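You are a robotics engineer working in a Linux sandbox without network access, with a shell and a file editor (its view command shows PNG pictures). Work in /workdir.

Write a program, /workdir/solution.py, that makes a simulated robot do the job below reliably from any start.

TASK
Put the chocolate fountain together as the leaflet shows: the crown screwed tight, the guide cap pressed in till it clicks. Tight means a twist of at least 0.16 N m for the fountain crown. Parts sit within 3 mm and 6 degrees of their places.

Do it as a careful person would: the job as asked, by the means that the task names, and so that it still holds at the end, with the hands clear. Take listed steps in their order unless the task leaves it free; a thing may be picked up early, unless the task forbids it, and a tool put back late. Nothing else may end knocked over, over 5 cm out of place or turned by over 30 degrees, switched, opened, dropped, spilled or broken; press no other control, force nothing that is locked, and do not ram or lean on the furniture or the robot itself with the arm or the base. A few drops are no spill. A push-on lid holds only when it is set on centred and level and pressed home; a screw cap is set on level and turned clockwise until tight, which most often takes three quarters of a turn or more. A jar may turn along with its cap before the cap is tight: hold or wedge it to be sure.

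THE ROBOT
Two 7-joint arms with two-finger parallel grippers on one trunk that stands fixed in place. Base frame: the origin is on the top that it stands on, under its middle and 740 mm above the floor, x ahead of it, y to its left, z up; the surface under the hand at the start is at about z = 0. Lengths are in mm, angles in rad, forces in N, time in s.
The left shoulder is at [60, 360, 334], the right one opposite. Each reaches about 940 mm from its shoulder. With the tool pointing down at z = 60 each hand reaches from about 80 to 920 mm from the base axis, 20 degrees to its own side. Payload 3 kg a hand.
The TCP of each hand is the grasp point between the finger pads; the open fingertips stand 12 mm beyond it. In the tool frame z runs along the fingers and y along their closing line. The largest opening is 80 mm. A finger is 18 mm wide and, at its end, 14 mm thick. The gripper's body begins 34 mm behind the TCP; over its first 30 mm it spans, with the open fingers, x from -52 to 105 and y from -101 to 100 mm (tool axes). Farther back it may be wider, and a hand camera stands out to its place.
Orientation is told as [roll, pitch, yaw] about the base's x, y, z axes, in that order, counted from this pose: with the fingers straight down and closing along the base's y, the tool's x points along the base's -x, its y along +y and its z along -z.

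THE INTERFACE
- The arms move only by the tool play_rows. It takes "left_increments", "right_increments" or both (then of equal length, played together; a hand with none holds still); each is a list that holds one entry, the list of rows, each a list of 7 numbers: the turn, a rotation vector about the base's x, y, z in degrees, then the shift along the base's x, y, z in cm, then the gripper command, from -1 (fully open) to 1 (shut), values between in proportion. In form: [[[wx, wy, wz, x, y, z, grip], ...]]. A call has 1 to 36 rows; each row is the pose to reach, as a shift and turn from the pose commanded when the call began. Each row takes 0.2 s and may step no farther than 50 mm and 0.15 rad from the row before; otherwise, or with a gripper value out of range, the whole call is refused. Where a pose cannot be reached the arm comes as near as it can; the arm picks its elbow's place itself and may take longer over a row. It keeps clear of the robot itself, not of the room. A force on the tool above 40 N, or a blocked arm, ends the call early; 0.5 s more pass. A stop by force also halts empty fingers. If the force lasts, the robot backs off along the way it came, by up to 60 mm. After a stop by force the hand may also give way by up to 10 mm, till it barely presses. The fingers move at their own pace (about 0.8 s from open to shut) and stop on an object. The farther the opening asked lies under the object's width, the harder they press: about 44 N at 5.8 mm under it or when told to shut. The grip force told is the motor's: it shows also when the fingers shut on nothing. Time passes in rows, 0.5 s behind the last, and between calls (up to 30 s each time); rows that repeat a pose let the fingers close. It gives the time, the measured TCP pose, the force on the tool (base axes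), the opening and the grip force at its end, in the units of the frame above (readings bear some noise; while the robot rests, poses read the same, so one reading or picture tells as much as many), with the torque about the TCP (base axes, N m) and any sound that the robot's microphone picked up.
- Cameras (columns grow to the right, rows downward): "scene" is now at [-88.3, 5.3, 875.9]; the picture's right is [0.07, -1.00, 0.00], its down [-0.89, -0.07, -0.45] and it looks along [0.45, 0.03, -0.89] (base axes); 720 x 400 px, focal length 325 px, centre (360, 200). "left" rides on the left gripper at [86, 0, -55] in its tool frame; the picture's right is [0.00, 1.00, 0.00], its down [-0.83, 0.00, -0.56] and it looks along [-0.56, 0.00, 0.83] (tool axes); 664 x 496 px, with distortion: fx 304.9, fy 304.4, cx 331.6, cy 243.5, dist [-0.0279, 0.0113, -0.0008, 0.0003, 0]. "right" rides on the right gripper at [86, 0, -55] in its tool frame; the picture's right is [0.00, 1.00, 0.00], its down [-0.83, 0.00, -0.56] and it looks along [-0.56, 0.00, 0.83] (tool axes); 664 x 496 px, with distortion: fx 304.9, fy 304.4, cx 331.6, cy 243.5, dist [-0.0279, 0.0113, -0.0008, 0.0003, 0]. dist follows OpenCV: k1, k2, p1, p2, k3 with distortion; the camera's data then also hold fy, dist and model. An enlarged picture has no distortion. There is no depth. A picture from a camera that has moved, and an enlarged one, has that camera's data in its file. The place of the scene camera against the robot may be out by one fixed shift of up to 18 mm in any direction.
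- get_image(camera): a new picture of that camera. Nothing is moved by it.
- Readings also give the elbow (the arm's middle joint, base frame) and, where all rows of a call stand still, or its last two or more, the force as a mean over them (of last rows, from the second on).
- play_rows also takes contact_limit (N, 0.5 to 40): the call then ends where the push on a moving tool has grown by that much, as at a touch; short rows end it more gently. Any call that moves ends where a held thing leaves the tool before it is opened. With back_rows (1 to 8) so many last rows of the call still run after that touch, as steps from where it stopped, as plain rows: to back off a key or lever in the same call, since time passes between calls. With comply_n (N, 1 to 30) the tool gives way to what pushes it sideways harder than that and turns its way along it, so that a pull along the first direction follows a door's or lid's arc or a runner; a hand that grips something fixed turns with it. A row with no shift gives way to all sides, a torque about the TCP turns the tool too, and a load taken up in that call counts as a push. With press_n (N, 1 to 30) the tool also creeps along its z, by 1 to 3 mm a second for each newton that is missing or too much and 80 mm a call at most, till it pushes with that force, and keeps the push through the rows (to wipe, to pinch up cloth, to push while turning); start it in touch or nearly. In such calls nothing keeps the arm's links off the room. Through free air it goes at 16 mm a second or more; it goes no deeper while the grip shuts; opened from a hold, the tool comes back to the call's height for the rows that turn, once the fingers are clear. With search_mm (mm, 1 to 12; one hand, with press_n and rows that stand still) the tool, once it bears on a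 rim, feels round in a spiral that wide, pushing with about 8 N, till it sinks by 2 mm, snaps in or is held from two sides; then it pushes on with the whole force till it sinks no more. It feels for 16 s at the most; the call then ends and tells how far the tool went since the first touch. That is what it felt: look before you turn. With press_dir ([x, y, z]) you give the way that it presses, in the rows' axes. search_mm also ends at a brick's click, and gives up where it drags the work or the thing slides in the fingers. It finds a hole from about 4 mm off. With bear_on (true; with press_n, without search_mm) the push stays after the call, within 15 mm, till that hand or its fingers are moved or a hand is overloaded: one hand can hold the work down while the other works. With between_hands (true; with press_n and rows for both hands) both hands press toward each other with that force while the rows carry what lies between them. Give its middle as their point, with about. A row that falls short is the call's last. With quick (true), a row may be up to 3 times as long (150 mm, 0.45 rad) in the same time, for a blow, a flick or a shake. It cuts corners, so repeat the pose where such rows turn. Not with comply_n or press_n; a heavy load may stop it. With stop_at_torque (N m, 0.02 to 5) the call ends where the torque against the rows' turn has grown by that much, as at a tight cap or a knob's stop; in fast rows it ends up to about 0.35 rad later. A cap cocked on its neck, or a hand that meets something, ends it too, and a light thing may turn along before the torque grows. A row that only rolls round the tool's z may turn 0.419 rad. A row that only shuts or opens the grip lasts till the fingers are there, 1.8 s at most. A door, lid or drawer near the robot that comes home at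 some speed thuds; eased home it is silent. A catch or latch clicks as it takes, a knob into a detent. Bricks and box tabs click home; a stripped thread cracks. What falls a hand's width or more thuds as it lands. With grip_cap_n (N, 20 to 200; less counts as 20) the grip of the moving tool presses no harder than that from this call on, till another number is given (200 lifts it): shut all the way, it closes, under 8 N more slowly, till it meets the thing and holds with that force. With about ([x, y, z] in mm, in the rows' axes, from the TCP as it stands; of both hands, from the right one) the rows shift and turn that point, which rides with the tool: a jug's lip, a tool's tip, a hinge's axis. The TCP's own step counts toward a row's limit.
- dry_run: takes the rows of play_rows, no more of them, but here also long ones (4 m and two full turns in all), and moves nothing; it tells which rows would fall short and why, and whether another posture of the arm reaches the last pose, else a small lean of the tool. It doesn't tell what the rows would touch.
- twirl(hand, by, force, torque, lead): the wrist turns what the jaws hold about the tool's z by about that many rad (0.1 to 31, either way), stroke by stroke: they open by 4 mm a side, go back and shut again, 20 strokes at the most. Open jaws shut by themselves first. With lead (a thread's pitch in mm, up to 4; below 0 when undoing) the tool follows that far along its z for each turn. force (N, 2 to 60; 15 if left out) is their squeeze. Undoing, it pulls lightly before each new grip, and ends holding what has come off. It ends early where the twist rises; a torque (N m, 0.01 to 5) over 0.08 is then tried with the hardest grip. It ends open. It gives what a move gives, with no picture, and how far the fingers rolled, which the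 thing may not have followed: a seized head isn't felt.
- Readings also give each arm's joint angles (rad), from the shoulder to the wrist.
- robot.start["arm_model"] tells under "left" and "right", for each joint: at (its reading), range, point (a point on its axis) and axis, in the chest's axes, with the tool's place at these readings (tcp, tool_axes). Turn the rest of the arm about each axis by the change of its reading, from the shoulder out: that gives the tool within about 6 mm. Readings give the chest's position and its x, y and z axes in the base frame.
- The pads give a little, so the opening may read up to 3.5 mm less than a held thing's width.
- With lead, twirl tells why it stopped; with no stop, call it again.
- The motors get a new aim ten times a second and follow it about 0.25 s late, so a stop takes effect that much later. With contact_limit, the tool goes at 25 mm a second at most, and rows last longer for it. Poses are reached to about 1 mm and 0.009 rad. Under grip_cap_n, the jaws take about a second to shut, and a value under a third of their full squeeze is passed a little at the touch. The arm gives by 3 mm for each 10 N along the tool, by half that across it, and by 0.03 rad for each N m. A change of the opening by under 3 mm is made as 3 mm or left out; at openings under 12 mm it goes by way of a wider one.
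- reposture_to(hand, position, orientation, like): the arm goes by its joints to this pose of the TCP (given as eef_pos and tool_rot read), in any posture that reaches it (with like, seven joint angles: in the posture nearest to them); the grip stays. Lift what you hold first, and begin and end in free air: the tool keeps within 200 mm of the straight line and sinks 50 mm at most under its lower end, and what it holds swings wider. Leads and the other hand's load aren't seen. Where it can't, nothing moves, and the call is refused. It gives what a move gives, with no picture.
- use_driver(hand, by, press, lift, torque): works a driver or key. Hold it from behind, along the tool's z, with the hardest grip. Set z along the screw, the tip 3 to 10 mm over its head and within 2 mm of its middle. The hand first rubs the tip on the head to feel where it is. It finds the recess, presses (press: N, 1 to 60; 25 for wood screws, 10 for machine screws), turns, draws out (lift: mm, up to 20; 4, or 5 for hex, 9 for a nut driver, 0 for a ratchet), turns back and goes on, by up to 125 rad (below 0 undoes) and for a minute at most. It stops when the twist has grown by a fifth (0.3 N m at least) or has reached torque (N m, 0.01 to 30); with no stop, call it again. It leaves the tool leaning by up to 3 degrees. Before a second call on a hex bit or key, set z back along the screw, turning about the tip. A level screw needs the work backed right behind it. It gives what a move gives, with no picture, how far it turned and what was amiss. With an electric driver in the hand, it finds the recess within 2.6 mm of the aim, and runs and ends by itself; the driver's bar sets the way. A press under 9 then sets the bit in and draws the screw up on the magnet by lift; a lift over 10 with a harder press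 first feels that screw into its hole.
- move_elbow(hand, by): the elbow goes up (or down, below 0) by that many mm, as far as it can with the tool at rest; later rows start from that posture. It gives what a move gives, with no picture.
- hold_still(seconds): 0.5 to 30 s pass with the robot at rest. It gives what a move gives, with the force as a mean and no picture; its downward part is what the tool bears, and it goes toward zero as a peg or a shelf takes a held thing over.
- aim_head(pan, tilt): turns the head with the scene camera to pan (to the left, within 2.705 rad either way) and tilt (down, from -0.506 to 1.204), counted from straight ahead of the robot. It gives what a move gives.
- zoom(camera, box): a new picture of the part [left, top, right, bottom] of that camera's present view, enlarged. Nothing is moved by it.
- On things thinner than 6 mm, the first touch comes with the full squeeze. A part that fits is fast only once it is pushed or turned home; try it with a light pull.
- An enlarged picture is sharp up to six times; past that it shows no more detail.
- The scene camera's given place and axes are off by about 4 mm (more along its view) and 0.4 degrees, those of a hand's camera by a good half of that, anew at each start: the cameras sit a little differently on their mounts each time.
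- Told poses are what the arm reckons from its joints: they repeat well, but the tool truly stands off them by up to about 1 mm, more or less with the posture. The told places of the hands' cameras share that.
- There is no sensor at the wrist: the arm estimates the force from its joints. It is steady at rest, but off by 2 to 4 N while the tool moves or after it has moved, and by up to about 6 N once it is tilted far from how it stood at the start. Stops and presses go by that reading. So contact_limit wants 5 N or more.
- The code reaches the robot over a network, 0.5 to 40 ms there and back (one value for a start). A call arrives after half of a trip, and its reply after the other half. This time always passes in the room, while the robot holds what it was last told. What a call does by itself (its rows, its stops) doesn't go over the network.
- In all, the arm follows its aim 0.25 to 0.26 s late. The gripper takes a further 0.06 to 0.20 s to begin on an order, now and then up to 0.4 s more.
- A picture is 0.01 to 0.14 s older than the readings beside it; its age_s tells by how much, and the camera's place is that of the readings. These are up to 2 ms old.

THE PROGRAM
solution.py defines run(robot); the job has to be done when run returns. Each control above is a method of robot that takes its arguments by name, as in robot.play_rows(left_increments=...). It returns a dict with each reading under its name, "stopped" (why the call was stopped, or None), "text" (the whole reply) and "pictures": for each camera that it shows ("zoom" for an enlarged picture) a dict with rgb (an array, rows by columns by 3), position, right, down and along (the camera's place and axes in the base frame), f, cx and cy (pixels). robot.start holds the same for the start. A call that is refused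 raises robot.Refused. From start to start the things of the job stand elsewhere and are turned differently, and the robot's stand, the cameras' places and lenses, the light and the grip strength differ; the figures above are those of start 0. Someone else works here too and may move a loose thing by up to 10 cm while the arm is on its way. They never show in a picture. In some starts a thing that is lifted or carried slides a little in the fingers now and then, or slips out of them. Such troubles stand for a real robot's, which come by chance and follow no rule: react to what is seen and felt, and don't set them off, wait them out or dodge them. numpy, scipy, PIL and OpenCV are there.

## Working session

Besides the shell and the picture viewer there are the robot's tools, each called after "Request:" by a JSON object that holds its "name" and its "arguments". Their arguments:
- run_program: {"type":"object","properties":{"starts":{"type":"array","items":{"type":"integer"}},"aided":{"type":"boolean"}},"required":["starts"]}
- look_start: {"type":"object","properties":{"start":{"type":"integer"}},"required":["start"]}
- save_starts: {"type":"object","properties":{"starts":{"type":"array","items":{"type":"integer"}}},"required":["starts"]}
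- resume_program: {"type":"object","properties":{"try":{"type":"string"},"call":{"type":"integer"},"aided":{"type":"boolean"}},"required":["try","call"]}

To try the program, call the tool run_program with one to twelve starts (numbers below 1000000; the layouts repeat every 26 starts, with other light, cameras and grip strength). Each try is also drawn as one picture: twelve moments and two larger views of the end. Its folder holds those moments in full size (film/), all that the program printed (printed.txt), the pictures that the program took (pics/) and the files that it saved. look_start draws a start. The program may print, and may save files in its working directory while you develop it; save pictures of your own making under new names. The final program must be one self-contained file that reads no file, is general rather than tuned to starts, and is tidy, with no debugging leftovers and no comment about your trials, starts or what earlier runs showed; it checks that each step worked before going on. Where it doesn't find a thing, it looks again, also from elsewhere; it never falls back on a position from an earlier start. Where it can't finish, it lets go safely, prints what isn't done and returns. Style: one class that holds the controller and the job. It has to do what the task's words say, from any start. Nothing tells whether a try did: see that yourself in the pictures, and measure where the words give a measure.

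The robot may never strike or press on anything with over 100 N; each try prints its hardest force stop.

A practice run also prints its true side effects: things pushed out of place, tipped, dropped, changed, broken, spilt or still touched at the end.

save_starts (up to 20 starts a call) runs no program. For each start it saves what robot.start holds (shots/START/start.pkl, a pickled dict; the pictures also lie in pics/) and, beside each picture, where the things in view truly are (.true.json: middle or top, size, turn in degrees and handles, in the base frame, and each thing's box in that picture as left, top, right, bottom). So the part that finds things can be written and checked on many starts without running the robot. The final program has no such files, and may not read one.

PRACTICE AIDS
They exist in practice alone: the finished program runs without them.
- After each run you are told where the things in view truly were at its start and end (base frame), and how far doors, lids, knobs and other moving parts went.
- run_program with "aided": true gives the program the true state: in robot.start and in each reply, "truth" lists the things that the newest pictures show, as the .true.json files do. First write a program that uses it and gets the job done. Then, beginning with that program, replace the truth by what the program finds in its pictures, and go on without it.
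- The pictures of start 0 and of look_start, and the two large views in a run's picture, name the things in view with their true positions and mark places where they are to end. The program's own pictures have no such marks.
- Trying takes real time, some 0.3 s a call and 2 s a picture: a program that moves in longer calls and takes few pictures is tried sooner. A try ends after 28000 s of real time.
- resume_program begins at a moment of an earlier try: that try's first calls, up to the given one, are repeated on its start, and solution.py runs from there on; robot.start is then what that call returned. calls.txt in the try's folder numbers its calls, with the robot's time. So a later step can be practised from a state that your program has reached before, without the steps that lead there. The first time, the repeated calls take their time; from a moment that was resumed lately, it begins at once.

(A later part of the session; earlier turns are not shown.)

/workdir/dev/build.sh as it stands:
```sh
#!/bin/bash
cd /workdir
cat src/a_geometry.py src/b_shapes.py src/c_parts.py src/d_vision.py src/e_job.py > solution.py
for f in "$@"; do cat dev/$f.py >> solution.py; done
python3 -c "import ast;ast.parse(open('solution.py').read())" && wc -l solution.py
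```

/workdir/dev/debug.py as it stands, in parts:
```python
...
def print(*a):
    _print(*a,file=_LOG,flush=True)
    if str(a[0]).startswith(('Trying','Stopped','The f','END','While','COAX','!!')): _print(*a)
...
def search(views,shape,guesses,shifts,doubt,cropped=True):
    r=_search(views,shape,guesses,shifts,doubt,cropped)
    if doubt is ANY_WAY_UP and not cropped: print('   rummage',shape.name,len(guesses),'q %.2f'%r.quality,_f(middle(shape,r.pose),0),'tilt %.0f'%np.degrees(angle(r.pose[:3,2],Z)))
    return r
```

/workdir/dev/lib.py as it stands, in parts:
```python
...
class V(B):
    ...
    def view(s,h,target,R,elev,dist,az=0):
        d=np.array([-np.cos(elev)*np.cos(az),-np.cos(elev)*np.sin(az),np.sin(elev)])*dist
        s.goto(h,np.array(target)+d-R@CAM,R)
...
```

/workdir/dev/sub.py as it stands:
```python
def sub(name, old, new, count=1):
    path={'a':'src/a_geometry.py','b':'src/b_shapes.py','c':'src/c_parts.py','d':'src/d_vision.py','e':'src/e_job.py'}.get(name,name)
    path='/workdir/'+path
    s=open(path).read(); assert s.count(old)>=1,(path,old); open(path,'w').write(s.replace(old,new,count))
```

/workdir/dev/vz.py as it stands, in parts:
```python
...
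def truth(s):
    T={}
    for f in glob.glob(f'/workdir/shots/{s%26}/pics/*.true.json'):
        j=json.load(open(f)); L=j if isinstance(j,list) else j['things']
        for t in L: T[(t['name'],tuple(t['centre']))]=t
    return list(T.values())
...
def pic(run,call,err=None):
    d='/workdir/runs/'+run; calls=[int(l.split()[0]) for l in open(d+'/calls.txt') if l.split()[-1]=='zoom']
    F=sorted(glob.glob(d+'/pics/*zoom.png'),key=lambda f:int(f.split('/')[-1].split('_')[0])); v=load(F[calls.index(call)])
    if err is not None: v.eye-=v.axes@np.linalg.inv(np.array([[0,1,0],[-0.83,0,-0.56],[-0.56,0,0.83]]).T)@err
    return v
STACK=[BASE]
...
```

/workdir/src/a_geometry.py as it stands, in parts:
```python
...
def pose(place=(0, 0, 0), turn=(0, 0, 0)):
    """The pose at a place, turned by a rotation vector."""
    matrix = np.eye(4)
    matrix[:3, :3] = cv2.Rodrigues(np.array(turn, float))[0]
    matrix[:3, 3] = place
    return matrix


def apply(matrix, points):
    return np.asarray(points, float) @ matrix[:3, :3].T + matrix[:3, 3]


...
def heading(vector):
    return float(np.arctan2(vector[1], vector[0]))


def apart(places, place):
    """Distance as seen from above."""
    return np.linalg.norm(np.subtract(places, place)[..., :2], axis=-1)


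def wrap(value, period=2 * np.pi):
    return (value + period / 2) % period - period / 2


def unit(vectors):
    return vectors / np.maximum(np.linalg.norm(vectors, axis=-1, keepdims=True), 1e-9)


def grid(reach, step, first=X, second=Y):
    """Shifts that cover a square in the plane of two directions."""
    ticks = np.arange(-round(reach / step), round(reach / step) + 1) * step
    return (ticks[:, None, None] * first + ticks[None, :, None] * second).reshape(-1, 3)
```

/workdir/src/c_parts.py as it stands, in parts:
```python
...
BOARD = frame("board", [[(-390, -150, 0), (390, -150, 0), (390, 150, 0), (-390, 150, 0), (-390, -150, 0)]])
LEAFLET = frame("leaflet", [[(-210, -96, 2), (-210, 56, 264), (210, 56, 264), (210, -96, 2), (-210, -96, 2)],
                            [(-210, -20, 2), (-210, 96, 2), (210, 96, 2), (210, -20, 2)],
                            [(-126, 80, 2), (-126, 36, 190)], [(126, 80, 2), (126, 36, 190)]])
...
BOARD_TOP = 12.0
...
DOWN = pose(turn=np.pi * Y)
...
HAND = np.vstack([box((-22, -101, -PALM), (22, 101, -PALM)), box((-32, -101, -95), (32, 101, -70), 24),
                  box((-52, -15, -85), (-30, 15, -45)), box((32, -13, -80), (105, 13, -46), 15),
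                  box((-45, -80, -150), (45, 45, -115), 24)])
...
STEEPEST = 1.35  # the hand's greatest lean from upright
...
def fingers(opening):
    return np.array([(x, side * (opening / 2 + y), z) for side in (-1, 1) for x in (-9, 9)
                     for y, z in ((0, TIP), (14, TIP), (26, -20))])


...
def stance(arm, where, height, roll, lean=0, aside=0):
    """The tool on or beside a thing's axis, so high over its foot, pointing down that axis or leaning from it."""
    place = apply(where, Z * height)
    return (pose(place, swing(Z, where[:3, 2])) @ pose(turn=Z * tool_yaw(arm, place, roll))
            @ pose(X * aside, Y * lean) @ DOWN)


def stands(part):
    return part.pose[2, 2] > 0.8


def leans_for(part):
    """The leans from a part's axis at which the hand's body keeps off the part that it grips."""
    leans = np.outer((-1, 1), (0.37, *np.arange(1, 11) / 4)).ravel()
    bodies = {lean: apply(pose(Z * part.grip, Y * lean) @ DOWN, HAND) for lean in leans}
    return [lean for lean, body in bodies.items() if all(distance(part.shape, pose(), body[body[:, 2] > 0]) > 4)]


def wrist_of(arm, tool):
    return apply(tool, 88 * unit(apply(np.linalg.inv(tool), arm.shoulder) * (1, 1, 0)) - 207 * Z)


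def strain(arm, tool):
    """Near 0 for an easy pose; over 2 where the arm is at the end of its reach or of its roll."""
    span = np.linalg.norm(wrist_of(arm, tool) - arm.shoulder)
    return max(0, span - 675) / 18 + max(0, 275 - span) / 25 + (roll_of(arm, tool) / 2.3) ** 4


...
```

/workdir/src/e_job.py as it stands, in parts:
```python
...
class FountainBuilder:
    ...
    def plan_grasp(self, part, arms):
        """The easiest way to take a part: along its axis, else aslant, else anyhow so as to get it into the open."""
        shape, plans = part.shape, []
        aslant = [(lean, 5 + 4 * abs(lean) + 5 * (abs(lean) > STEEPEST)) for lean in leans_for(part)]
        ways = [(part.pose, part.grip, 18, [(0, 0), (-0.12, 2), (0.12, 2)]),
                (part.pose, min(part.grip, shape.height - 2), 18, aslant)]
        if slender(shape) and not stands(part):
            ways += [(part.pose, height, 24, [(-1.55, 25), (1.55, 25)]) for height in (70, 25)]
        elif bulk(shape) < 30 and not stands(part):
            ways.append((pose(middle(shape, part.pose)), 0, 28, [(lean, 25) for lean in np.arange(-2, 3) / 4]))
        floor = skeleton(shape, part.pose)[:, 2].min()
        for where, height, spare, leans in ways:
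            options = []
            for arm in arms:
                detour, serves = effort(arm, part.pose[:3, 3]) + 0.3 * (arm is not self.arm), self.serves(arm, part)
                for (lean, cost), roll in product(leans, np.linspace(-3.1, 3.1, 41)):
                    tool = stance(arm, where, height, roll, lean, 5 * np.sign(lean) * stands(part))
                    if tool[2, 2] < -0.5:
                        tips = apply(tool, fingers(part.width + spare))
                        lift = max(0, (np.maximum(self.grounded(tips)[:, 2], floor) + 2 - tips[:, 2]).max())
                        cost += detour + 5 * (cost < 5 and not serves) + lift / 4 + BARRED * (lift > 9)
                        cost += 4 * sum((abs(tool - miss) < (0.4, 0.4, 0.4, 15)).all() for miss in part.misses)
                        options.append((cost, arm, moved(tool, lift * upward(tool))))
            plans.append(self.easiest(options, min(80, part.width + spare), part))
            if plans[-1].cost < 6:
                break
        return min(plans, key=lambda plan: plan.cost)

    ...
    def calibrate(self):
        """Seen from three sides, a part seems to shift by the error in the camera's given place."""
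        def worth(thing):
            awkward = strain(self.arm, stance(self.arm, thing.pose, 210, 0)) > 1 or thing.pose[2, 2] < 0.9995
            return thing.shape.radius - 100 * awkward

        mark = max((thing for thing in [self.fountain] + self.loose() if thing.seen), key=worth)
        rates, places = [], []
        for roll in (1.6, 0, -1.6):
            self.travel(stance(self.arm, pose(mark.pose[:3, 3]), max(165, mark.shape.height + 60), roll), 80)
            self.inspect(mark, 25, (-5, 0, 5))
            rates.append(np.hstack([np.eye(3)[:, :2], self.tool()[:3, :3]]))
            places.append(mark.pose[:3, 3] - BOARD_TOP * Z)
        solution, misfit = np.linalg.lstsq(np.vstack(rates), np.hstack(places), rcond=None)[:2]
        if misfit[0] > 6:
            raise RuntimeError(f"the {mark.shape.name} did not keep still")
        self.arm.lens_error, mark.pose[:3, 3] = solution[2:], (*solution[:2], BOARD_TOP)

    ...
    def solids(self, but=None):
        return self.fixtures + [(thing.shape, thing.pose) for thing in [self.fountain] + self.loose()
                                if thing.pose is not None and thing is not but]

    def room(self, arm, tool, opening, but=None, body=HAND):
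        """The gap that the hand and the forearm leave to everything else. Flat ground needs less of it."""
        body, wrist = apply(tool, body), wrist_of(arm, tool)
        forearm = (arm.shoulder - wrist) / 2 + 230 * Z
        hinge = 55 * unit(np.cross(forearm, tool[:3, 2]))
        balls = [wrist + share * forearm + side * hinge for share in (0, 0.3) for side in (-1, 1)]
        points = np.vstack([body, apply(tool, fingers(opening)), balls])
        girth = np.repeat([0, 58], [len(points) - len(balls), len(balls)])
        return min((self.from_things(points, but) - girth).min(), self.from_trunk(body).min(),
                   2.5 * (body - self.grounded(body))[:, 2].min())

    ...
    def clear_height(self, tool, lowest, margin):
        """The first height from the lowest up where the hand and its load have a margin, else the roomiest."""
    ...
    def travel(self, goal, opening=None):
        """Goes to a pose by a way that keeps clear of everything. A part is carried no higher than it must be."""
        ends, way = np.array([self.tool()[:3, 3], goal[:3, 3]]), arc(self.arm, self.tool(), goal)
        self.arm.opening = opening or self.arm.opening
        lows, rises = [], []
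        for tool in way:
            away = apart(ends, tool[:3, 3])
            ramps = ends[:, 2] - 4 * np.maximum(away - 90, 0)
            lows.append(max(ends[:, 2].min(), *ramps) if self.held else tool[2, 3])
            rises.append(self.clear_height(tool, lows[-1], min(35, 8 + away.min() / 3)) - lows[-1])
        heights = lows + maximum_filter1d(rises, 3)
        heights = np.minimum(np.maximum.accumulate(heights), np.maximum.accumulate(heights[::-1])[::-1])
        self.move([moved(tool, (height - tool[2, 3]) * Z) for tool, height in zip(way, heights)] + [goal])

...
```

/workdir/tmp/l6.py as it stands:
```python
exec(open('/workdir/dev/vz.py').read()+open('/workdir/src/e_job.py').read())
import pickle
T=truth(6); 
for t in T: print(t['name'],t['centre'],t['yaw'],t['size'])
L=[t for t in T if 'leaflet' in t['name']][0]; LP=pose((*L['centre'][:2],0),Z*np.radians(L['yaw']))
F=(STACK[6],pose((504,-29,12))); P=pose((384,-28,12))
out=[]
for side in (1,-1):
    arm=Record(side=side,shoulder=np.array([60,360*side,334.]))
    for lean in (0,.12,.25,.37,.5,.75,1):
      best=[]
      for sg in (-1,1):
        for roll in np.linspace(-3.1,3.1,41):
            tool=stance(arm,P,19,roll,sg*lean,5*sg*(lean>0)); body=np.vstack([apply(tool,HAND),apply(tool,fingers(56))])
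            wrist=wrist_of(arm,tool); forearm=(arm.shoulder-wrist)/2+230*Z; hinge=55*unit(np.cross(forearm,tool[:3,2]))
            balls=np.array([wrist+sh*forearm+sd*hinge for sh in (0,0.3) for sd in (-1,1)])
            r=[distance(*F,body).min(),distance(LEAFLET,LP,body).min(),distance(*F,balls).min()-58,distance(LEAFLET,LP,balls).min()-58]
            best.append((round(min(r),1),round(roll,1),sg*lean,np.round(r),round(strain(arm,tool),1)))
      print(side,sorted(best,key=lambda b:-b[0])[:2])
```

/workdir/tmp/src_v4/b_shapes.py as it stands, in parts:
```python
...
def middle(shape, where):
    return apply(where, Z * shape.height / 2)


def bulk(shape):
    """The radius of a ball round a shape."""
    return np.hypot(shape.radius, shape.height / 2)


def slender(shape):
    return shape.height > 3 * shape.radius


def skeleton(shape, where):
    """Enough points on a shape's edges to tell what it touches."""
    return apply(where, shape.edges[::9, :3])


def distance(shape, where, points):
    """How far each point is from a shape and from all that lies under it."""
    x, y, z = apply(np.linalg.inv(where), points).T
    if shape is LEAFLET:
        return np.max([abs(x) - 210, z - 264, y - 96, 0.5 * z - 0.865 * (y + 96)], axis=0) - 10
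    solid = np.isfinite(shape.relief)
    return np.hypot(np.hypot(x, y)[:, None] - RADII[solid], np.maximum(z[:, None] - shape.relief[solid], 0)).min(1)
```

```bash
cd /workdir; export OMP_NUM_THREADS=1; sed -i 's/best.append((round(min(r),1)/if r[0]>2.5 and strain(arm,tool)<2.4: best.append((round(min(r),1)/; s/for lean in (0,.12,.25,.37,.5,.75,1)/for lean in (.25,.3,.37,.43,.5,.62,.75,.87,1)/; s/linspace(-3.1,3.1,41)/linspace(-3.1,3.1,81)/' tmp/l6.py; python3 tmp/l6.py | sed 's/np.float64//g; s/array//g' | tail -18; python3 - <<'E'
from PIL import Image
im=Image.open('/workdir/runs/032_start84/pics/007_zoom.png'); print(im.size)
import glob
print(sorted(glob.glob('/workdir/runs/032_start84/pics/*zoom.png'))[:12])
E
```

```text
1 [((-0.7), (2.3), -0.25, ([ 4., 15., 97., -1.]), 1.1), ((-4.0), (2.2), -0.25, ([ 4., 10., 99., -4.]), 0.9)]
1 [((-7.8), (2.3), -0.3, ([ 6., 12., 99., -8.]), 1.1), ((-11.6), (2.2), -0.3, ([  6.,   7., 102., -12.]), 0.9)]
1 [((-12.5), (2.4), -0.37, ([  5.,  10., 101., -13.]), 1.2), ((-14.7), (-0.8), 0.37, ([  3.,  11., 102., -15.]), 0.0)]
1 [((-17.0), (-0.7), 0.43, ([  4.,   7., 103., -17.]), 0.0), ((-19.8), (2.4), -0.43, ([  7.,   8., 106., -20.]), 1.2)]
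1 [((-22.4), (2.5), -0.5, ([  3.,   4., 108., -22.]), 1.4), ((-25.1), (-0.7), 0.5, ([  6.,   5., 110., -25.]), 0.0)]
1 [((-32.5), (-0.6), 0.62, ([  4.,  -2., 119., -32.]), 0.0), ((-36.1), (2.5), -0.62, ([  6.,  -2., 122., -36.]), 1.4)]
1 [((-42.8), (-2.0), 0.75, ([ 16.,  -1., 149., -43.]), 0.6), ((-43.5), (1.1), -0.75, ([ 14., -32., 152., -44.]), 0.1)]
1 [((-40.3), (1.2), -0.87, ([ 17., -40., 149., -39.]), 0.1), ((-41.8), (-1.9), 0.87, ([ 19., -17., 147., -42.]), 0.5)]
1 [((-36.0), (-1.9), 1, ([ 19., -32., 149., -36.]), 0.5), ((-36.7), (-2.0), 1, ([ 16., -31., 147., -37.]), 0.6)]
-1 [((0.4), (2.2), -0.25, ([  4.,   2., 100.,   0.]), 0.9), ((-2.1), (2.2), -0.25, ([  3.,  -1., 102.,  -2.]), 0.8)]
-1 [((-3.9), (2.3), -0.3, ([ 3.,  2., 99., -4.]), 1.1), ((-6.8), (2.2), -0.3, ([  6.,  -2., 102.,  -7.]), 0.9)]
-1 [((-11.2), (-0.8), 0.37, ([  3.,  18., 101., -11.]), 0.0), ((-13.1), (2.3), -0.37, ([  6.,  -2., 103., -13.]), 1.1)]
-1 [((-18.7), (-0.8), 0.43, ([  5.,  14., 106., -19.]), 0.0), ((-20.7), (2.3), -0.43, ([  8.,  -6., 108., -21.]), 1.1)]
-1 [((-1.0), (0.9), -0.5, ([ 12.,  -1., 143.,  -1.]), 0.0), ((-4.9), (-2.2), 0.5, ([ 10.,   6., 149.,  -5.]), 0.9)]
-1 [((-12.3), (-2.0), 0.62, ([ 16.,   3., 145., -12.]), 0.6), ((-15.0), (1.1), -0.62, ([ 17., -15., 148., -12.]), 0.1)]
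-1 [((-14.1), (-1.9), 0.75, ([ 21., -14., 147., -13.]), 0.5), ((-19.3), (-1.9), 0.75, ([ 25., -14., 144., -19.]), 0.4)]
-1 [((-27.4), (-1.8), 0.87, ([ 27., -27., 147., -25.]), 0.4), ((-27.7), (-2.1), 0.87, ([ 15., -27., 154., -28.]), 0.7)]
-1 [((-25.0), (0.8), -1, ([  5., -25., 131., -25.]), 0.0), ((-25.9), (0.9), -1, ([  8., -26., 134.,  11.]), 0.0)]
(720, 400)
['/workdir/runs/032_start84/pics/006_zoom.png', '/workdir/runs/032_start84/pics/007_zoom.png', '/workdir/runs/032_start84/pics/009_zoom.png', '/workdir/runs/032_start84/pics/010_zoom.png', '/workdir/runs/032_start84/pics/013_zoom.png', '/workdir/runs/032_start84/pics/015_zoom.png', '/workdir/runs/032_start84/pics/018_zoom.png', '/workdir/runs/032_start84/pics/021_zoom.png', '/workdir/runs/032_start84/pics/023_zoom.png', '/workdir/runs/032_start84/pics/027_zoom.png', '/workdir/runs/032_start84/pics/035_zoom.png', '/workdir/runs/032_start84/pics/047_zoom.png']
```

```bash
cd /workdir; python3 - <<'E'
from PIL import Image
W=Image.new('RGB',(1280,800))
import glob
for i,f in enumerate([glob.glob('runs/032_start84/film/00*')[0],glob.glob('runs/032_start84/film/02*')[0],glob.glob('runs/032_start84/film/05*')[0],glob.glob('runs/032_start84/film/06*')[0]]): W.paste(Image.open(f),(640*(i%2),400*(i//2)))
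W.save('tmp/m.png')
E
```

```text
(no output)
```

View /workdir/tmp/m.png

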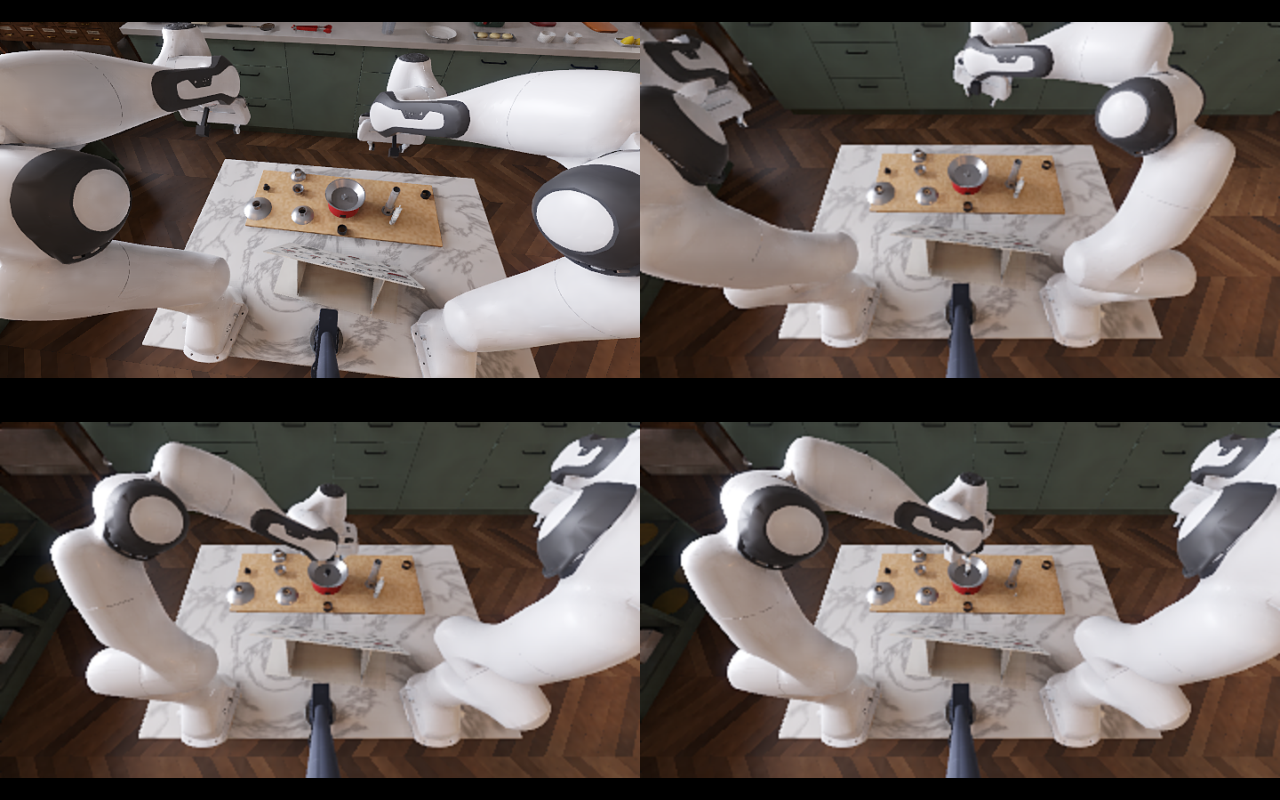

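```bash
cd /workdir; export OMP_NUM_THREADS=1; cat > tmp/lf.py <<'E'
exec(open('/workdir/dev/vz.py').read())
import re
for run in ['030_start%d'%k for k in (46,52,57,61,66,67,69,71)]+['032_start84']+['031_start%d'%k for k in (78,80,81,90,92,95,98)]:
    n=int(run.split('start')[1]); view=pic(run,5)
    guesses = [pose((450, 0, BOARD_TOP), Z * yaw) for yaw in np.arange(0, np.pi, 0.025)]
    board = search([view], BOARD, guesses, grid(240, 7), (10, 0.1, 0.001, 0.03), cropped=False)
    view.known.append((BOARD, board.pose))
    guesses = [pose((300, 0, 0), Z * yaw) for yaw in np.arange(0, 2 * np.pi, 0.05)]
    l = search([view], LEAFLET, guesses, grid(400, 7), (10, 0.1, 0.001, 0.05), cropped=False)
    T=truth(n); L=[t for t in T if 'leaflet' in t['name']]; B=[t for t in T if 'board' in t['name']][0]
    print(run,'board err',(board.pose[:2,3]-B['centre'][:2]).round(1),'leaflet',l.pose[:2,3].round(),'%.2f'%l.match,[((l.pose[:2,3]-t['centre'][:2]).round(1),round(wrap(np.degrees(heading(l.pose[:3,0]))-t['yaw'],360),1)) for t in L[:1]])
E
python3 tmp/lf.py
```

```text
Traceback (most recent call last):
  File "/workdir/tmp/lf.py", line 4, in <module>
    n=int(run.split('start')[1]); view=pic(run,5)
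                                       ~~~^^^^^^^
  File "<string>", line 29, in pic
IndexError: list index out of range
```

```bash
cd /workdir; export OMP_NUM_THREADS=1; ls runs/030_start46/pics | head -5;  ls runs/030_start52/pics | wc -l; ls runs/031_start78/pics | wc -l; df -h /workdir | tail -1; sed -i 's/    n=int(run.split(.start.)\[1\]); view=pic(run,5)/    n=int(run.split("start")[1])\n    try: view=pic(run,5)\n    except Exception: continue/' tmp/lf.py; sed -i "s/+\['032_start84'\]/+['032_start%d'%k for k in (52,66,67,84)]/" tmp/lf.py; python3 tmp/lf.py
```

```text
0
86
/dev/vda        252G  1.9G   80G   3% /
032_start52 board err [14.5  1.4] leaflet [ 293. -293.] 0.76 [(array([9.2, 2.1]), np.float64(0.6))]
032_start66 board err [-5.3 -0.8] leaflet [219. 213.] 0.72 []
032_start67 board err [ 2.  12.6] leaflet [211. -70.] 0.72 [(array([-2.3,  9.6]), np.float64(-1.4))]
032_start84 board err [-8.1 -2. ] leaflet [188. -26.] 0.83 [(array([-6. , -1.3]), np.float64(-0.6))]
031_start78 board err [-1.8  4.2] leaflet [ 282. -294.] 0.71 [(array([-1.9,  1.1]), np.float64(0.5))]
031_start80 board err [ 6.  -5.6] leaflet [231. -83.] 0.68 [(array([ 4.2, -1. ]), np.float64(-0.6))]
031_start81 board err [ 5.4 -3.5] leaflet [196. -40.] 0.82 [(array([ 3. , -2.7]), np.float64(0.3))]
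031_start90 board err [ 9.3 -6.7] leaflet [194. -77.] 0.71 []
031_start92 board err [ 0.7 -5. ] leaflet [223. 209.] 0.71 []
031_start95 board err [13.  -8.2] leaflet [216. -74.] 0.68 [(array([  5.9, -12.2]), np.float64(-0.7))]
031_start98 board err [ 10.3 -17.9] leaflet [195. -46.] 0.74 [(array([ 6.9, -5.2]), np.float64(0.5))]ls: cannot access 'runs/030_start46/pics': No such file or directory
ls: cannot access 'runs/030_start52/pics': No such file or directory
```

```bash
cd /workdir; export OMP_NUM_THREADS=1; cat > tmp/l6.py <<'E'
exec(open('/workdir/dev/vz.py').read()+open('/workdir/src/e_job.py').read())
T=truth(6); 
L=[t for t in T if 'leaflet' in t['name']][0]; LP=pose((*L['centre'][:2],0),Z*np.radians(L['yaw']))
F=(STACK[6],pose((504,-29,12))); P=pose((384,-28,12))
for aside in (5,9,13):
    for lean in (0,.06,.12,.18,.25,.37,.5):
      best=[]
      for side in (1,-1):
       arm=Record(side=side,shoulder=np.array([60,360*side,334.]))
       for sg in (-1,1):
        for roll in np.linspace(-3.1,3.1,41):
            tool=stance(arm,P,19,roll,sg*lean,aside*sg); body=np.vstack([apply(tool,HAND),apply(tool,fingers(56))])
            wrist=wrist_of(arm,tool); forearm=(arm.shoulder-wrist)/2+230*Z; hinge=side*unit(np.cross(forearm,tool[:3,2]))
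            balls=np.array([wrist,wrist+62*hinge,wrist+0.3*forearm+55*hinge])
            r=[distance(*F,body).min(),distance(LEAFLET,LP,body).min()+4,distance(*F,balls).min()-58,distance(LEAFLET,LP,balls).min()-54]
            if r[0]>1.5 and strain(arm,tool)<2.4: best.append((round(min(r),1),side,round(roll,1),sg*lean,np.round(r),round(strain(arm,tool),1)))
      print(aside,sorted(best,key=lambda b:-b[0])[:2])
E
python3 tmp/l6.py | sed 's/np.float64//g; s/array//g'
```

```text
5 []
5 []
5 []
5 [((1.7), 1, (2.3), -0.18, ([  2.,  23., 130.,   8.]), 1.1), ((1.5), -1, (0.9), -0.18, ([  2.,  23., 135.,  10.]), 0.0)]
5 [((-2.9), 1, (2.3), -0.25, ([  4.,  19., 133.,  -3.]), 1.1), ((-4.6), -1, (0.9), -0.25, ([  4.,  18., 139.,  -5.]), 0.0)]
5 [((-14.0), -1, (-0.8), 0.37, ([  3.,  22., 138., -14.]), 0.0), ((-15.9), -1, (2.3), -0.37, ([  6.,   2., 139., -16.]), 1.1)]
5 [((6.1), -1, (-2.3), 0.5, ([  8.,   9., 151.,   6.]), 1.0), ((4.2), -1, (0.8), -0.5, ([  4.,   8., 138.,   7.]), 0.0)]
9 []
9 []
9 [((2.7), -1, (1.6), -0.12, ([  3.,   3., 134.,  10.]), 0.2), ((2.6), 1, (1.7), -0.12, ([  3.,   3., 132.,   5.]), 0.3)]
9 [((4.5), 1, (2.3), -0.18, ([  5.,  20., 131.,   6.]), 1.1), ((4.4), -1, (0.9), -0.18, ([  4.,  21., 138.,   7.]), 0.0)]
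9 [((-1.8), -1, (2.3), -0.25, ([  5.,   7., 135.,  -2.]), 1.1), ((-5.0), 1, (2.3), -0.25, ([  7.,  17., 135.,  -5.]), 1.1)]
9 [((-11.8), 1, (2.5), -0.37, ([  2.,  10., 138., -12.]), 1.4), ((-14.8), -1, (0.8), -0.37, ([  3.,  10., 148., -15.]), 0.0)]
9 [((4.6), -1, (0.8), -0.5, ([  8.,   6., 142.,   5.]), 0.0), ((3.9), -1, (-2.3), 0.5, ([ 11.,   7., 154.,   4.]), 1.0)]
13 []
13 [((3.7), -1, (1.6), -0.06, ([  4.,   5., 133.,  21.]), 0.2), ((3.6), 1, (1.7), -0.06, ([  4.,   5., 131.,  17.]), 0.3)]
13 [((5.3), 1, (0.9), -0.12, ([  5.,  13., 135.,   9.]), 0.0), ((5.1), 1, (2.3), -0.12, ([  5.,  20., 129.,  14.]), 1.1)]
13 [((6.5), -1, (2.3), -0.18, ([  7.,   9., 133.,   6.]), 1.1), ((4.9), -1, (0.9), -0.18, ([  7.,  18., 141.,   5.]), 0.0)]
13 [((1.1), -1, (0.8), -0.25, ([  2.,  12., 144.,   1.]), 0.0), ((-4.0), -1, (2.3), -0.25, ([  9.,   4., 137.,  -4.]), 1.1)]
13 [((-10.3), 1, (-0.6), 0.37, ([  2.,   7., 138., -10.]), 0.0), ((-13.3), 1, (2.5), -0.37, ([  6.,   8., 139., -13.]), 1.4)]
13 [((2.5), -1, (0.8), -0.5, ([ 12.,   4., 146.,   3.]), 0.0), ((1.9), -1, (-2.5), 0.5, ([  2.,   3., 124.,   6.]), 1.4)]
```

```bash
cd /workdir; python3 - <<'E'
exec(open('dev/sub.py').read())
sub('e','''        hinge = 55 * unit(np.cross(forearm, tool[:3, 2]))
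        balls = [wrist + share * forearm + side * hinge for share in (0, 0.3) for side in (-1, 1)]
''','''        inward = arm.side * unit(np.cross(forearm, tool[:3, 2]))  # the forearm bulges to that side
        balls = wrist + [0 * Z, 62 * inward, 55 * inward + 0.3 * forearm]
''')
sub('b','0.5 * z - 0.865 * (y + 96)], axis=0) - 10','0.5 * z - 0.865 * (y + 96)], axis=0) - 6')
sub('e','''        rates, places = [], []
''','''        rough, rates, places = mark.pose[:2, 3].copy(), [], []
''')
sub('e','''        self.arm.lens_error, mark.pose[:3, 3] = solution''','''        if all(arm.lens_error is None for arm in self.arms):  # the head camera is out by much the same everywhere
            for _, where in [(BOARD, self.board)] + self.solids(mark):
                where[:2, 3] += solution[:2] - rough
        self.arm.lens_error, mark.pose[:3, 3] = solution''')
sub('e','''        aslant = [(lean, 5 + 4 * abs(lean) + 5 * (abs(lean) > STEEPEST)) for lean in leans_for(part)]
        ways = [(part.pose, part.grip, 18, [(0, 0), (-0.12, 2), (0.12, 2)]),
                (part.pose, min(part.grip, shape.height - 2), 18, aslant)]
        if slender(shape) and not stands(part):
            ways += [(part.pose, height, 24, [(-1.55, 25), (1.55, 25)]) for height in (70, 25)]
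        elif bulk(shape) < 30 and not stands(part):
            ways.append((pose(middle(shape, part.pose)), 0, 28, [(lean, 25) for lean in np.arange(-2, 3) / 4]))
        floor = skeleton(shape, part.pose)[:, 2].min()
        for where, height, spare, leans in ways:
''','''        floor = skeleton(shape, part.pose)[:, 2].min()
        for where, height, spare, holds in ways_to_hold(part):
''')
sub('e','''                for (lean, cost), roll in product(leans, np.linspace(-3.1, 3.1, 41)):
                    tool = stance(arm, where, height, roll, lean, 5 * np.sign(lean) * stands(part))
''','''                for (lean, aside, cost), roll in product(holds, np.linspace(-3.1, 3.1, 41)):
                    tool = stance(arm, where, height, roll, lean, aside)
''')
sub('e','''        shape, plans = part.shape, []
        floor = skeleton(shape, part.pose)[:, 2].min()
''','''        plans, floor = [], skeleton(part.shape, part.pose)[:, 2].min()
''')
sub('e','''        """The easiest way to take a part: along its axis, else aslant, else anyhow so as to get it into the open."""
''','''        """The easiest way to take a part with one of these arms."""
''')
s=open('src/c_parts.py').read(); a=s.index('def leans_for'); b=s.index('def wrist_of')
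s=s[:a]+'''def ways_to_hold(part):
    """Along its axis, else aslant, else anyhow so as to get it into the open.

    Each way is a pose, a height over it, the opening to spare, and holds as (lean, offset, cost).
    """
    def both(holds):
        return [(side * lean, side * aside, cost) for lean, aside, cost in holds for side in (-1, 1)]

    shape, aside = part.shape, 5 * stands(part)
    aslant = both([(0.2, min(13, 0.35 * part.width) * stands(part), 7)]
                  + [(lean, aside, 5 + 4 * lean + 5 * (lean > STEEPEST)) for lean in (0.37, *np.arange(1, 11) / 4)])
    bodies = [apply(pose(Z * part.grip, Y * lean) @ DOWN, HAND) for lean, _, _ in aslant]
    aslant = [hold for hold, body in zip(aslant, bodies) if all(distance(shape, pose(), body[body[:, 2] > 0]) > 4)]
    ways = [(part.pose, part.grip, 18, [(0, 0, 0)] + both([(0.12, aside, 2)])),
            (part.pose, min(part.grip, shape.height - 2), 18, aslant)]
    if slender(shape) and not stands(part):
        ways += [(part.pose, height, 24, both([(1.55, 0, 25)])) for height in (70, 25)]
    elif bulk(shape) < 30 and not stands(part):
        ways.append((pose(middle(shape, part.pose)), 0, 28, [(0, 0, 25)] + both([(0.25, 0, 25), (0.5, 0, 25)])))
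    return ways


'''+s[b:]
open('src/c_parts.py','w').write(s)
E
awk 'length>120{print FILENAME": "FNR}' src/*; export OMP_NUM_THREADS=1; python3 dev/mock.py 6 14 2 3 > tmp/m1.txt 2>&1 &  python3 dev/mock.py 17 18 20 12 > tmp/m2.txt 2>&1; wait; cat tmp/m1.txt tmp/m2.txt;  timeout 480 python3 dev/mock.py move $(seq 0 25) > tmp/m1.txt 2>&1 &  timeout 480 python3 dev/mock.py move $(seq 26 51) > tmp/m2.txt 2>&1; wait; cat tmp/m1.txt tmp/m2.txt | cut -c1-250
```

```text
6 t400 cpu15 dry23 R5 >[ 624 -189]t0.1 R R1!13 R L R5!4 >[ 473 -374] R R R L L L | room 4 spacer right [381, -32, 30] | strain 1.3 crown left [504, -29, 263] 
14 t389 cpu10 dry25 R5 >[ 375 -216]t0.1 R L L1 L L L L5 >[576 261] L L L L | room 13 middle tier left [363, 15, 275] | strain 2.3 drive coupling right [362, -237, 159] 
2 t375 cpu5 dry0 R R L L R L R1!12 R L L | room 12 spacer right [453, -161, 31] | strain 1.3 crown left [448, -23, 263] 
3 t369 cpu7 dry9 R4 >[ 582 -297] R R R R R R R R R L | room 13 middle tier right [440, -23, 275] | strain 1.3 crown right [475, -59, 263] 
17 t376 cpu7 dry17 R5 >[ 610 -177]t0.1 R R R R R1 L R R L L | room 13 middle tier left [525, 19, 275] | strain 1.6 riser tube right [384, -342, 140] 
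18 t372 cpu5 dry0 L L R L L1 L R R R L | room 10 spacer left [483, -222, 73] | strain 1.3 crown right [457, -81, 263] 
20 t377 cpu8 dry21 R5 >[ 393 -334]t0.1 R R R L R R R L L L | room 13 middle tier right [453, -2, 275] | strain 1.5 drive coupling right [382, -360, 172] 
12 t377 cpu5 dry0 R1!13 R R L R L R R L L | room 10 middle tier left [458, 118, 133] | strain 1.5 spacer right [379, -390, 71] 
0 t389 cpu10 dry13 R8 >[ 566 -301] R R R R R R1 R1 L R R | room 11 drive coupling right [542, 8, 99] | strain 1.3 crown right [441, -29, 263] 
1 t360 cpu5 dry0 L L R R R R R L L L | room 13 middle tier right [405, -37, 275] | strain 1.3 crown left [442, -70, 263] 
2 t362 cpu5 dry0 R!9 R R L R R R L L L | room 9 drive coupling right [622, 5, 27] | strain 1.3 crown left [448, -23, 263] 
3 t380 cpu7 dry21 R R L L R5 >[ 618 -188] R R R R R L | room 12 drive coupling right [582, -76, 120] | strain 1.3 crown right [475, -59, 263] 
4 t379 cpu9 dry8 R R R L R R R5 >[ 493 -327] R L1 L L | room 13 middle tier right [465, 10, 275] | strain 1.3 crown left [495, -30, 263] 
5 t374 cpu8 dry15 R R R R R R R L L R7 >[ 528 -289] R | room 13 guide cap right [467, 93, 113] | strain 1.3 crown left [501, -14, 263] 
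6 t399 cpu21 dry10 R7!7 >[ 463 -358] R R1!13 R R R4 >[ 546 -227] R L1 R L L L | room 7 drive coupling right [571, -115, 29] | strain 1.3 crown left [504, -29, 263] 
7 t404 cpu23 dry26 WAYR R >[ 615 -363] R5 >[ 453 -354]t0.1 R R R R R1!13 L1 R L L L | room 1 middle tier left [479, 106, 130] | strain 1.3 crown left [499, -25, 263] 
8 t369 cpu8 dry9 R5 >[ 418 -381]t0.1 R R R R R R R R R L | room 13 middle tier right [444, -9, 275] | strain 2.1 drive coupling right [388, -380, 189] 
9 t374 cpu5 dry0 R R R L R L R R L L | room 13 middle tier left [477, -17, 275] | strain 1.5 large tier left [374, 426, 75] 
10 t354 cpu4 dry0 R R R L R R R R L L | room 13 middle tier right [432, 2, 275] | strain 1.3 crown left [463, -37, 263] 
11 t347 cpu4 dry0 R R R R R R L L L L | room 13 middle tier right [397, -67, 275] | strain 1.3 crown left [431, -103, 263] 
12 t370 cpu4 dry0 L L R R R L R R R L | room 13 middle tier left [512, 131, 130] | strain 1.3 crown right [507, -9, 263] 
13 t378 cpu8 dry15 R5!13 >[ 632 -211]t0.1 R R R R R L R L L L | room 13 drive coupling right [586, -109, 29] | strain 1.3 crown left [466, -115, 263] 
14 t349 cpu5 dry0 R1 L L1 L L L L L L L | room -23 riser tube left [0, -128, 290] | strain 1.3 crown left [400, -18, 263] 
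15 t425 cpu6 dry0 R R L >[ 399 -124] R R R R R R R L >[505 225] R | room 13 middle tier right [658, -217, 271] | strain 1.3 crown right [662, -267, 259] 
16 t375 cpu4 dry0 R R R L R L R L L L | room 13 middle tier left [527, 74, 275] | strain 1.3 crown left [493, 38, 263] 
17 t387 cpu10 dry5 R5 >[ 609 -177]t0.1 R R L L R1 L R L L L | room 13 middle tier left [522, 21, 275] | strain 1.3 crown left [490, -17, 263] 
18 t425 cpu10 dry33 R8!13 >[ 551 -335] R R L L R L R8 >[ 540 -252] R R R L | room 11 drive coupling right [527, 0, 106] | strain 1.3 crown right [457, -81, 263] 
19 t362 cpu4 dry0 R R L L R R R R R L | room 13 middle tier right [590, 153, 275] | strain 1.3 crown right [629, 122, 263] 
20 t342 cpu4 dry0 R R R R R R R L L L | room 13 middle tier right [461, 6, 275] | strain 1.3 crown left [495, -30, 263] 
21 t361 cpu7 dry1 R1!7 R R R R R R L R R | room 7 drive coupling right [624, -7, 27] | strain 1.3 crown right [435, -7, 263] 
22 t364 cpu4 dry0 R R R L L L R L L L | room 13 middle tier left [479, -81, 275] | strain 1.3 crown left [440, -112, 263] 
23 t349 cpu4 dry0 R R R R R1 R R L L L | room 13 middle tier right [411, -57, 275] | strain 1.3 crown left [441, -97, 263] 
24 t392 cpu10 dry26 R5 >[ 615 -304]t0.1 R R R R R R R5 >[ 515 -370] R R1 R L | room 13 middle tier right [434, -45, 275] | strain 1.3 crown right [467, -82, 263] 
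25 t355 cpu4 dry0 R R R R R L R R L L | room 13 middle tier left [536, -55, 275] | strain 1.3 crown left [495, -84, 263] 
26 t360 cpu5 dry0 R R R R R R R L1 R R | room 9 large tier right [198, 176, 165] | strain 1.3 crown right [441, -29, 263] 
27 t350 cpu4 dry0 R R R R R R R R L L | room 13 middle tier right [489, -54, 275] | strain 1.3 crown left [442, -70, 263] 
28 t380 cpu7 dry17 R R R L R R R8 >[ 540 -203] R R1 L L | room 13 middle tier right [492, 1, 275] | strain 1.3 crown left [448, -23, 263] 
29 t358 cpu5 dry0 L L R R R R R R L L | room 13 middle tier right [444, -20, 275] | strain 1.4 spacer right [382, -361, 71] 
30 t384 cpu10 dry12 R R R R R1 R R4 >[ 540 -228] R R5 >[438 153] R L L | room 13 middle tier right [463, 8, 275] | strain 1.3 crown left [495, -30, 263] 
31 t360 cpu5 dry0 R R R R R L L L L R | room 13 middle tier left [550, -23, 275] | strain 1.3 crown left [501, -14, 263] 
32 t388 cpu15 dry10 R R1!13 R R R5!4 >[ 545 -252] R R R L L5 >[592 140] L L | room 4 spacer right [405, 32, 30] | strain 1.3 crown left [504, -29, 263] 
33 t341 cpu4 dry0 R R R R R R R L L L | room 13 middle tier right [469, 15, 275] | strain 1.3 crown left [499, -25, 263] 
34 t345 cpu4 dry0 R R R R R R R L L L | room 13 middle tier right [518, -26, 275] | strain 1.3 crown left [474, -49, 263] 
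35 t379 cpu8 dry15 R7 >[ 596 -384] R R R R R L R R R L | room 13 middle tier left [478, -18, 275] | strain 1.3 crown right [437, -47, 263] 
36 t349 cpu4 dry0 R R R R R L L1 L L L | room 13 middle tier left [482, 101, 122] | strain 1.3 crown left [463, -37, 263] 
37 t348 cpu6 dry0 R R R R R R L1 L L L | room 13 middle tier right [399, -65, 275] | strain 1.3 crown left [431, -103, 263] 
38 t348 cpu7 dry0 R R R R R R R R1 L L | room 13 middle tier right [476, 30, 275] | strain 1.3 crown left [507, -9, 263] 
39 t365 cpu6 dry0 R R R R R R R2 >[ 625 -226] R R L L | room 13 middle tier right [433, -77, 275] | strain 1.3 crown left [466, -115, 263] 
40 t373 cpu6 dry15 R L L L L L L L L L5 >[591  38] R | room 13 middle tier left [440, 12, 275] | strain 1.3 crown left [400, -18, 263] 
41 t370 cpu4 dry0 R R R R R R R R R L >[579 176] R | room 12 riser tube right [669, -249, 364] | strain 1.3 crown right [662, -267, 259] 
42 t358 cpu5 dry0 R R R L L L R R L L | room 13 middle tier left [522, 79, 275] | strain 1.3 crown left [493, 38, 263] 
43 t357 cpu11 dry0 R1 R R L spacer FAILED no hand can  at [383. -68.  22.] r119 free 39 L R L L L | room 10 drive coupling right [562, -93, 117] | strain 1.3 crown left [490, -17, 263] 
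44 t347 cpu4 dry0 R R R R R R R R R L | room 13 middle tier right [506, -74, 275] | strain 1.3 crown right [457, -81, 263] 
45 t377 cpu5 dry0 R R R >[ 509 -226] L L R R R R1 L L | room 13 middle tier right [662, 84, 275] | strain 1.3 crown left [629, 122, 263] 
46 t369 cpu5 dry0 R1 R R L R L1!14 R L L L | room 7 middle tier left [402, 60, 139] | strain 1.3 crown left [495, -30, 263] 
47 t363 cpu5 dry0 L1 L L R R R R R R R | room 13 middle tier right [398, 27, 275] | strain 1.8 spacer right [801, -94, 24] 
48 t359 cpu5 dry0 L1 L R R R R R R R L | room 13 middle tier right [407, -75, 275] | strain 1.3 crown right [440, -112, 263] 
49 t383 cpu8 dry7 R8!13 >[ 582 -381] R R R R R L R R L L | room 11 drive coupling right [545, -112, 37] | strain 1.3 crown left [441, -97, 263] 
50 t364 cpu5 dry3 R R R4 >[ 428 -413] R R R R R L L L | room 12 small tier left [552, 11, 135] | strain 1.3 crown left [467, -82, 263] 
51 t356 cpu4 dry0 R R R R R L R R R L | room 13 middle tier left [537, -56, 275] | strain 1.3 crown right [495, -84, 263] 
```

```bash
cd /workdir; python3 - <<'E'
exec(open('dev/sub.py').read())
sub('e','''        lows, rises = [], []
        for tool in way:
            away = apart(ends, tool[:3, 3])
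            ramps = ends[:, 2] - 4 * np.maximum(away - 90, 0)
            lows.append(max(ends[:, 2].min(), *ramps) if self.held else tool[2, 3])
            rises.append(self.clear_height(tool, lows[-1], min(35, 8 + away.min() / 3)) - lows[-1])
        heights = lows + maximum_filter1d(rises, 3)
''','''        away = np.array([apart(ends, tool[:3, 3]) for tool in way])
        lows = [ends[:, 2].min() if self.held else tool[2, 3] for tool in way]
        margins = np.minimum(35, 8 + away.min(1) / 3)
        rises = [self.clear_height(tool, low, margin) - low for tool, low, margin in zip(way, lows, margins)]
        heights = lows + maximum_filter1d(rises, 3)
        if self.held:
            heights = np.maximum(heights, (ends[:, 2] - 4 * np.maximum(away - 90, 0)).max(1))
''')
E
export OMP_NUM_THREADS=1; python3 dev/mock.py move 7 46 26 36 > tmp/m1.txt 2>&1 &  python3 dev/mock.py 0 6 12 14 15 18 19 > tmp/m2.txt 2>&1; wait; cat tmp/m1.txt tmp/m2.txt | cut -c1-250; dev/build.sh debug
```

```text
7 t404 cpu18 dry26 WAYR R >[ 615 -363] R5 >[ 453 -354]t0.1 R R R R R1!13 L1 R L L L | room 11 middle tier left [482, 117, 124] | strain 1.3 crown left [499, -25, 263] 
46 t369 cpu5 dry0 R1 R R L R L1!14 R L L L | room 9 middle tier left [398, 71, 124] | strain 1.3 crown left [495, -30, 263] 
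26 t359 cpu5 dry0 R R R R R R R L1 R R | room 9 large tier right [198, 176, 165] | strain 1.3 crown right [441, -29, 263] 
36 t348 cpu5 dry0 R R R R R L L1 L L L | room 13 middle tier left [511, -25, 275] | strain 1.3 crown left [463, -37, 263] 
0 t332 cpu4 dry2 R R R R R R R R R R | room 13 middle tier right [392, -38, 275] | strain 1.3 crown right [441, -29, 263] 
6 t399 cpu11 dry23 R5 >[ 624 -189]t0.1 R R1!13 R L R5!4 >[ 473 -374] R R R L L L | room 4 spacer right [381, -32, 30] | strain 1.3 crown left [504, -29, 263] 
12 t377 cpu5 dry0 R1!13 R R L R L R R L L | room 13 drive coupling right [642, 25, 27] | strain 1.5 spacer right [379, -390, 71] 
14 t388 cpu10 dry25 R5 >[ 375 -216]t0.1 R L L1 L L L L5 >[576 261] L L L L | room 13 middle tier left [363, 15, 275] | strain 2.3 drive coupling right [362, -237, 159] 
15 t405 cpu5 dry2 R R R L >[425 281] R R R R R R L >[505 225] R | room 13 middle tier right [655, -217, 272] | strain 1.3 riser tube right [389, -368, 159] 
18 t371 cpu5 dry0 L L R L L1 L R R R L | room 10 spacer left [483, -222, 73] | strain 1.3 crown right [457, -81, 263] 
19 t378 cpu4 dry0 R R R >[ 585 -154] L L R R R R L1 L | room 13 middle tier right [594, 157, 275] | strain 2.1 spacer right [363, -356, 71] 
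1463 solution.py
```

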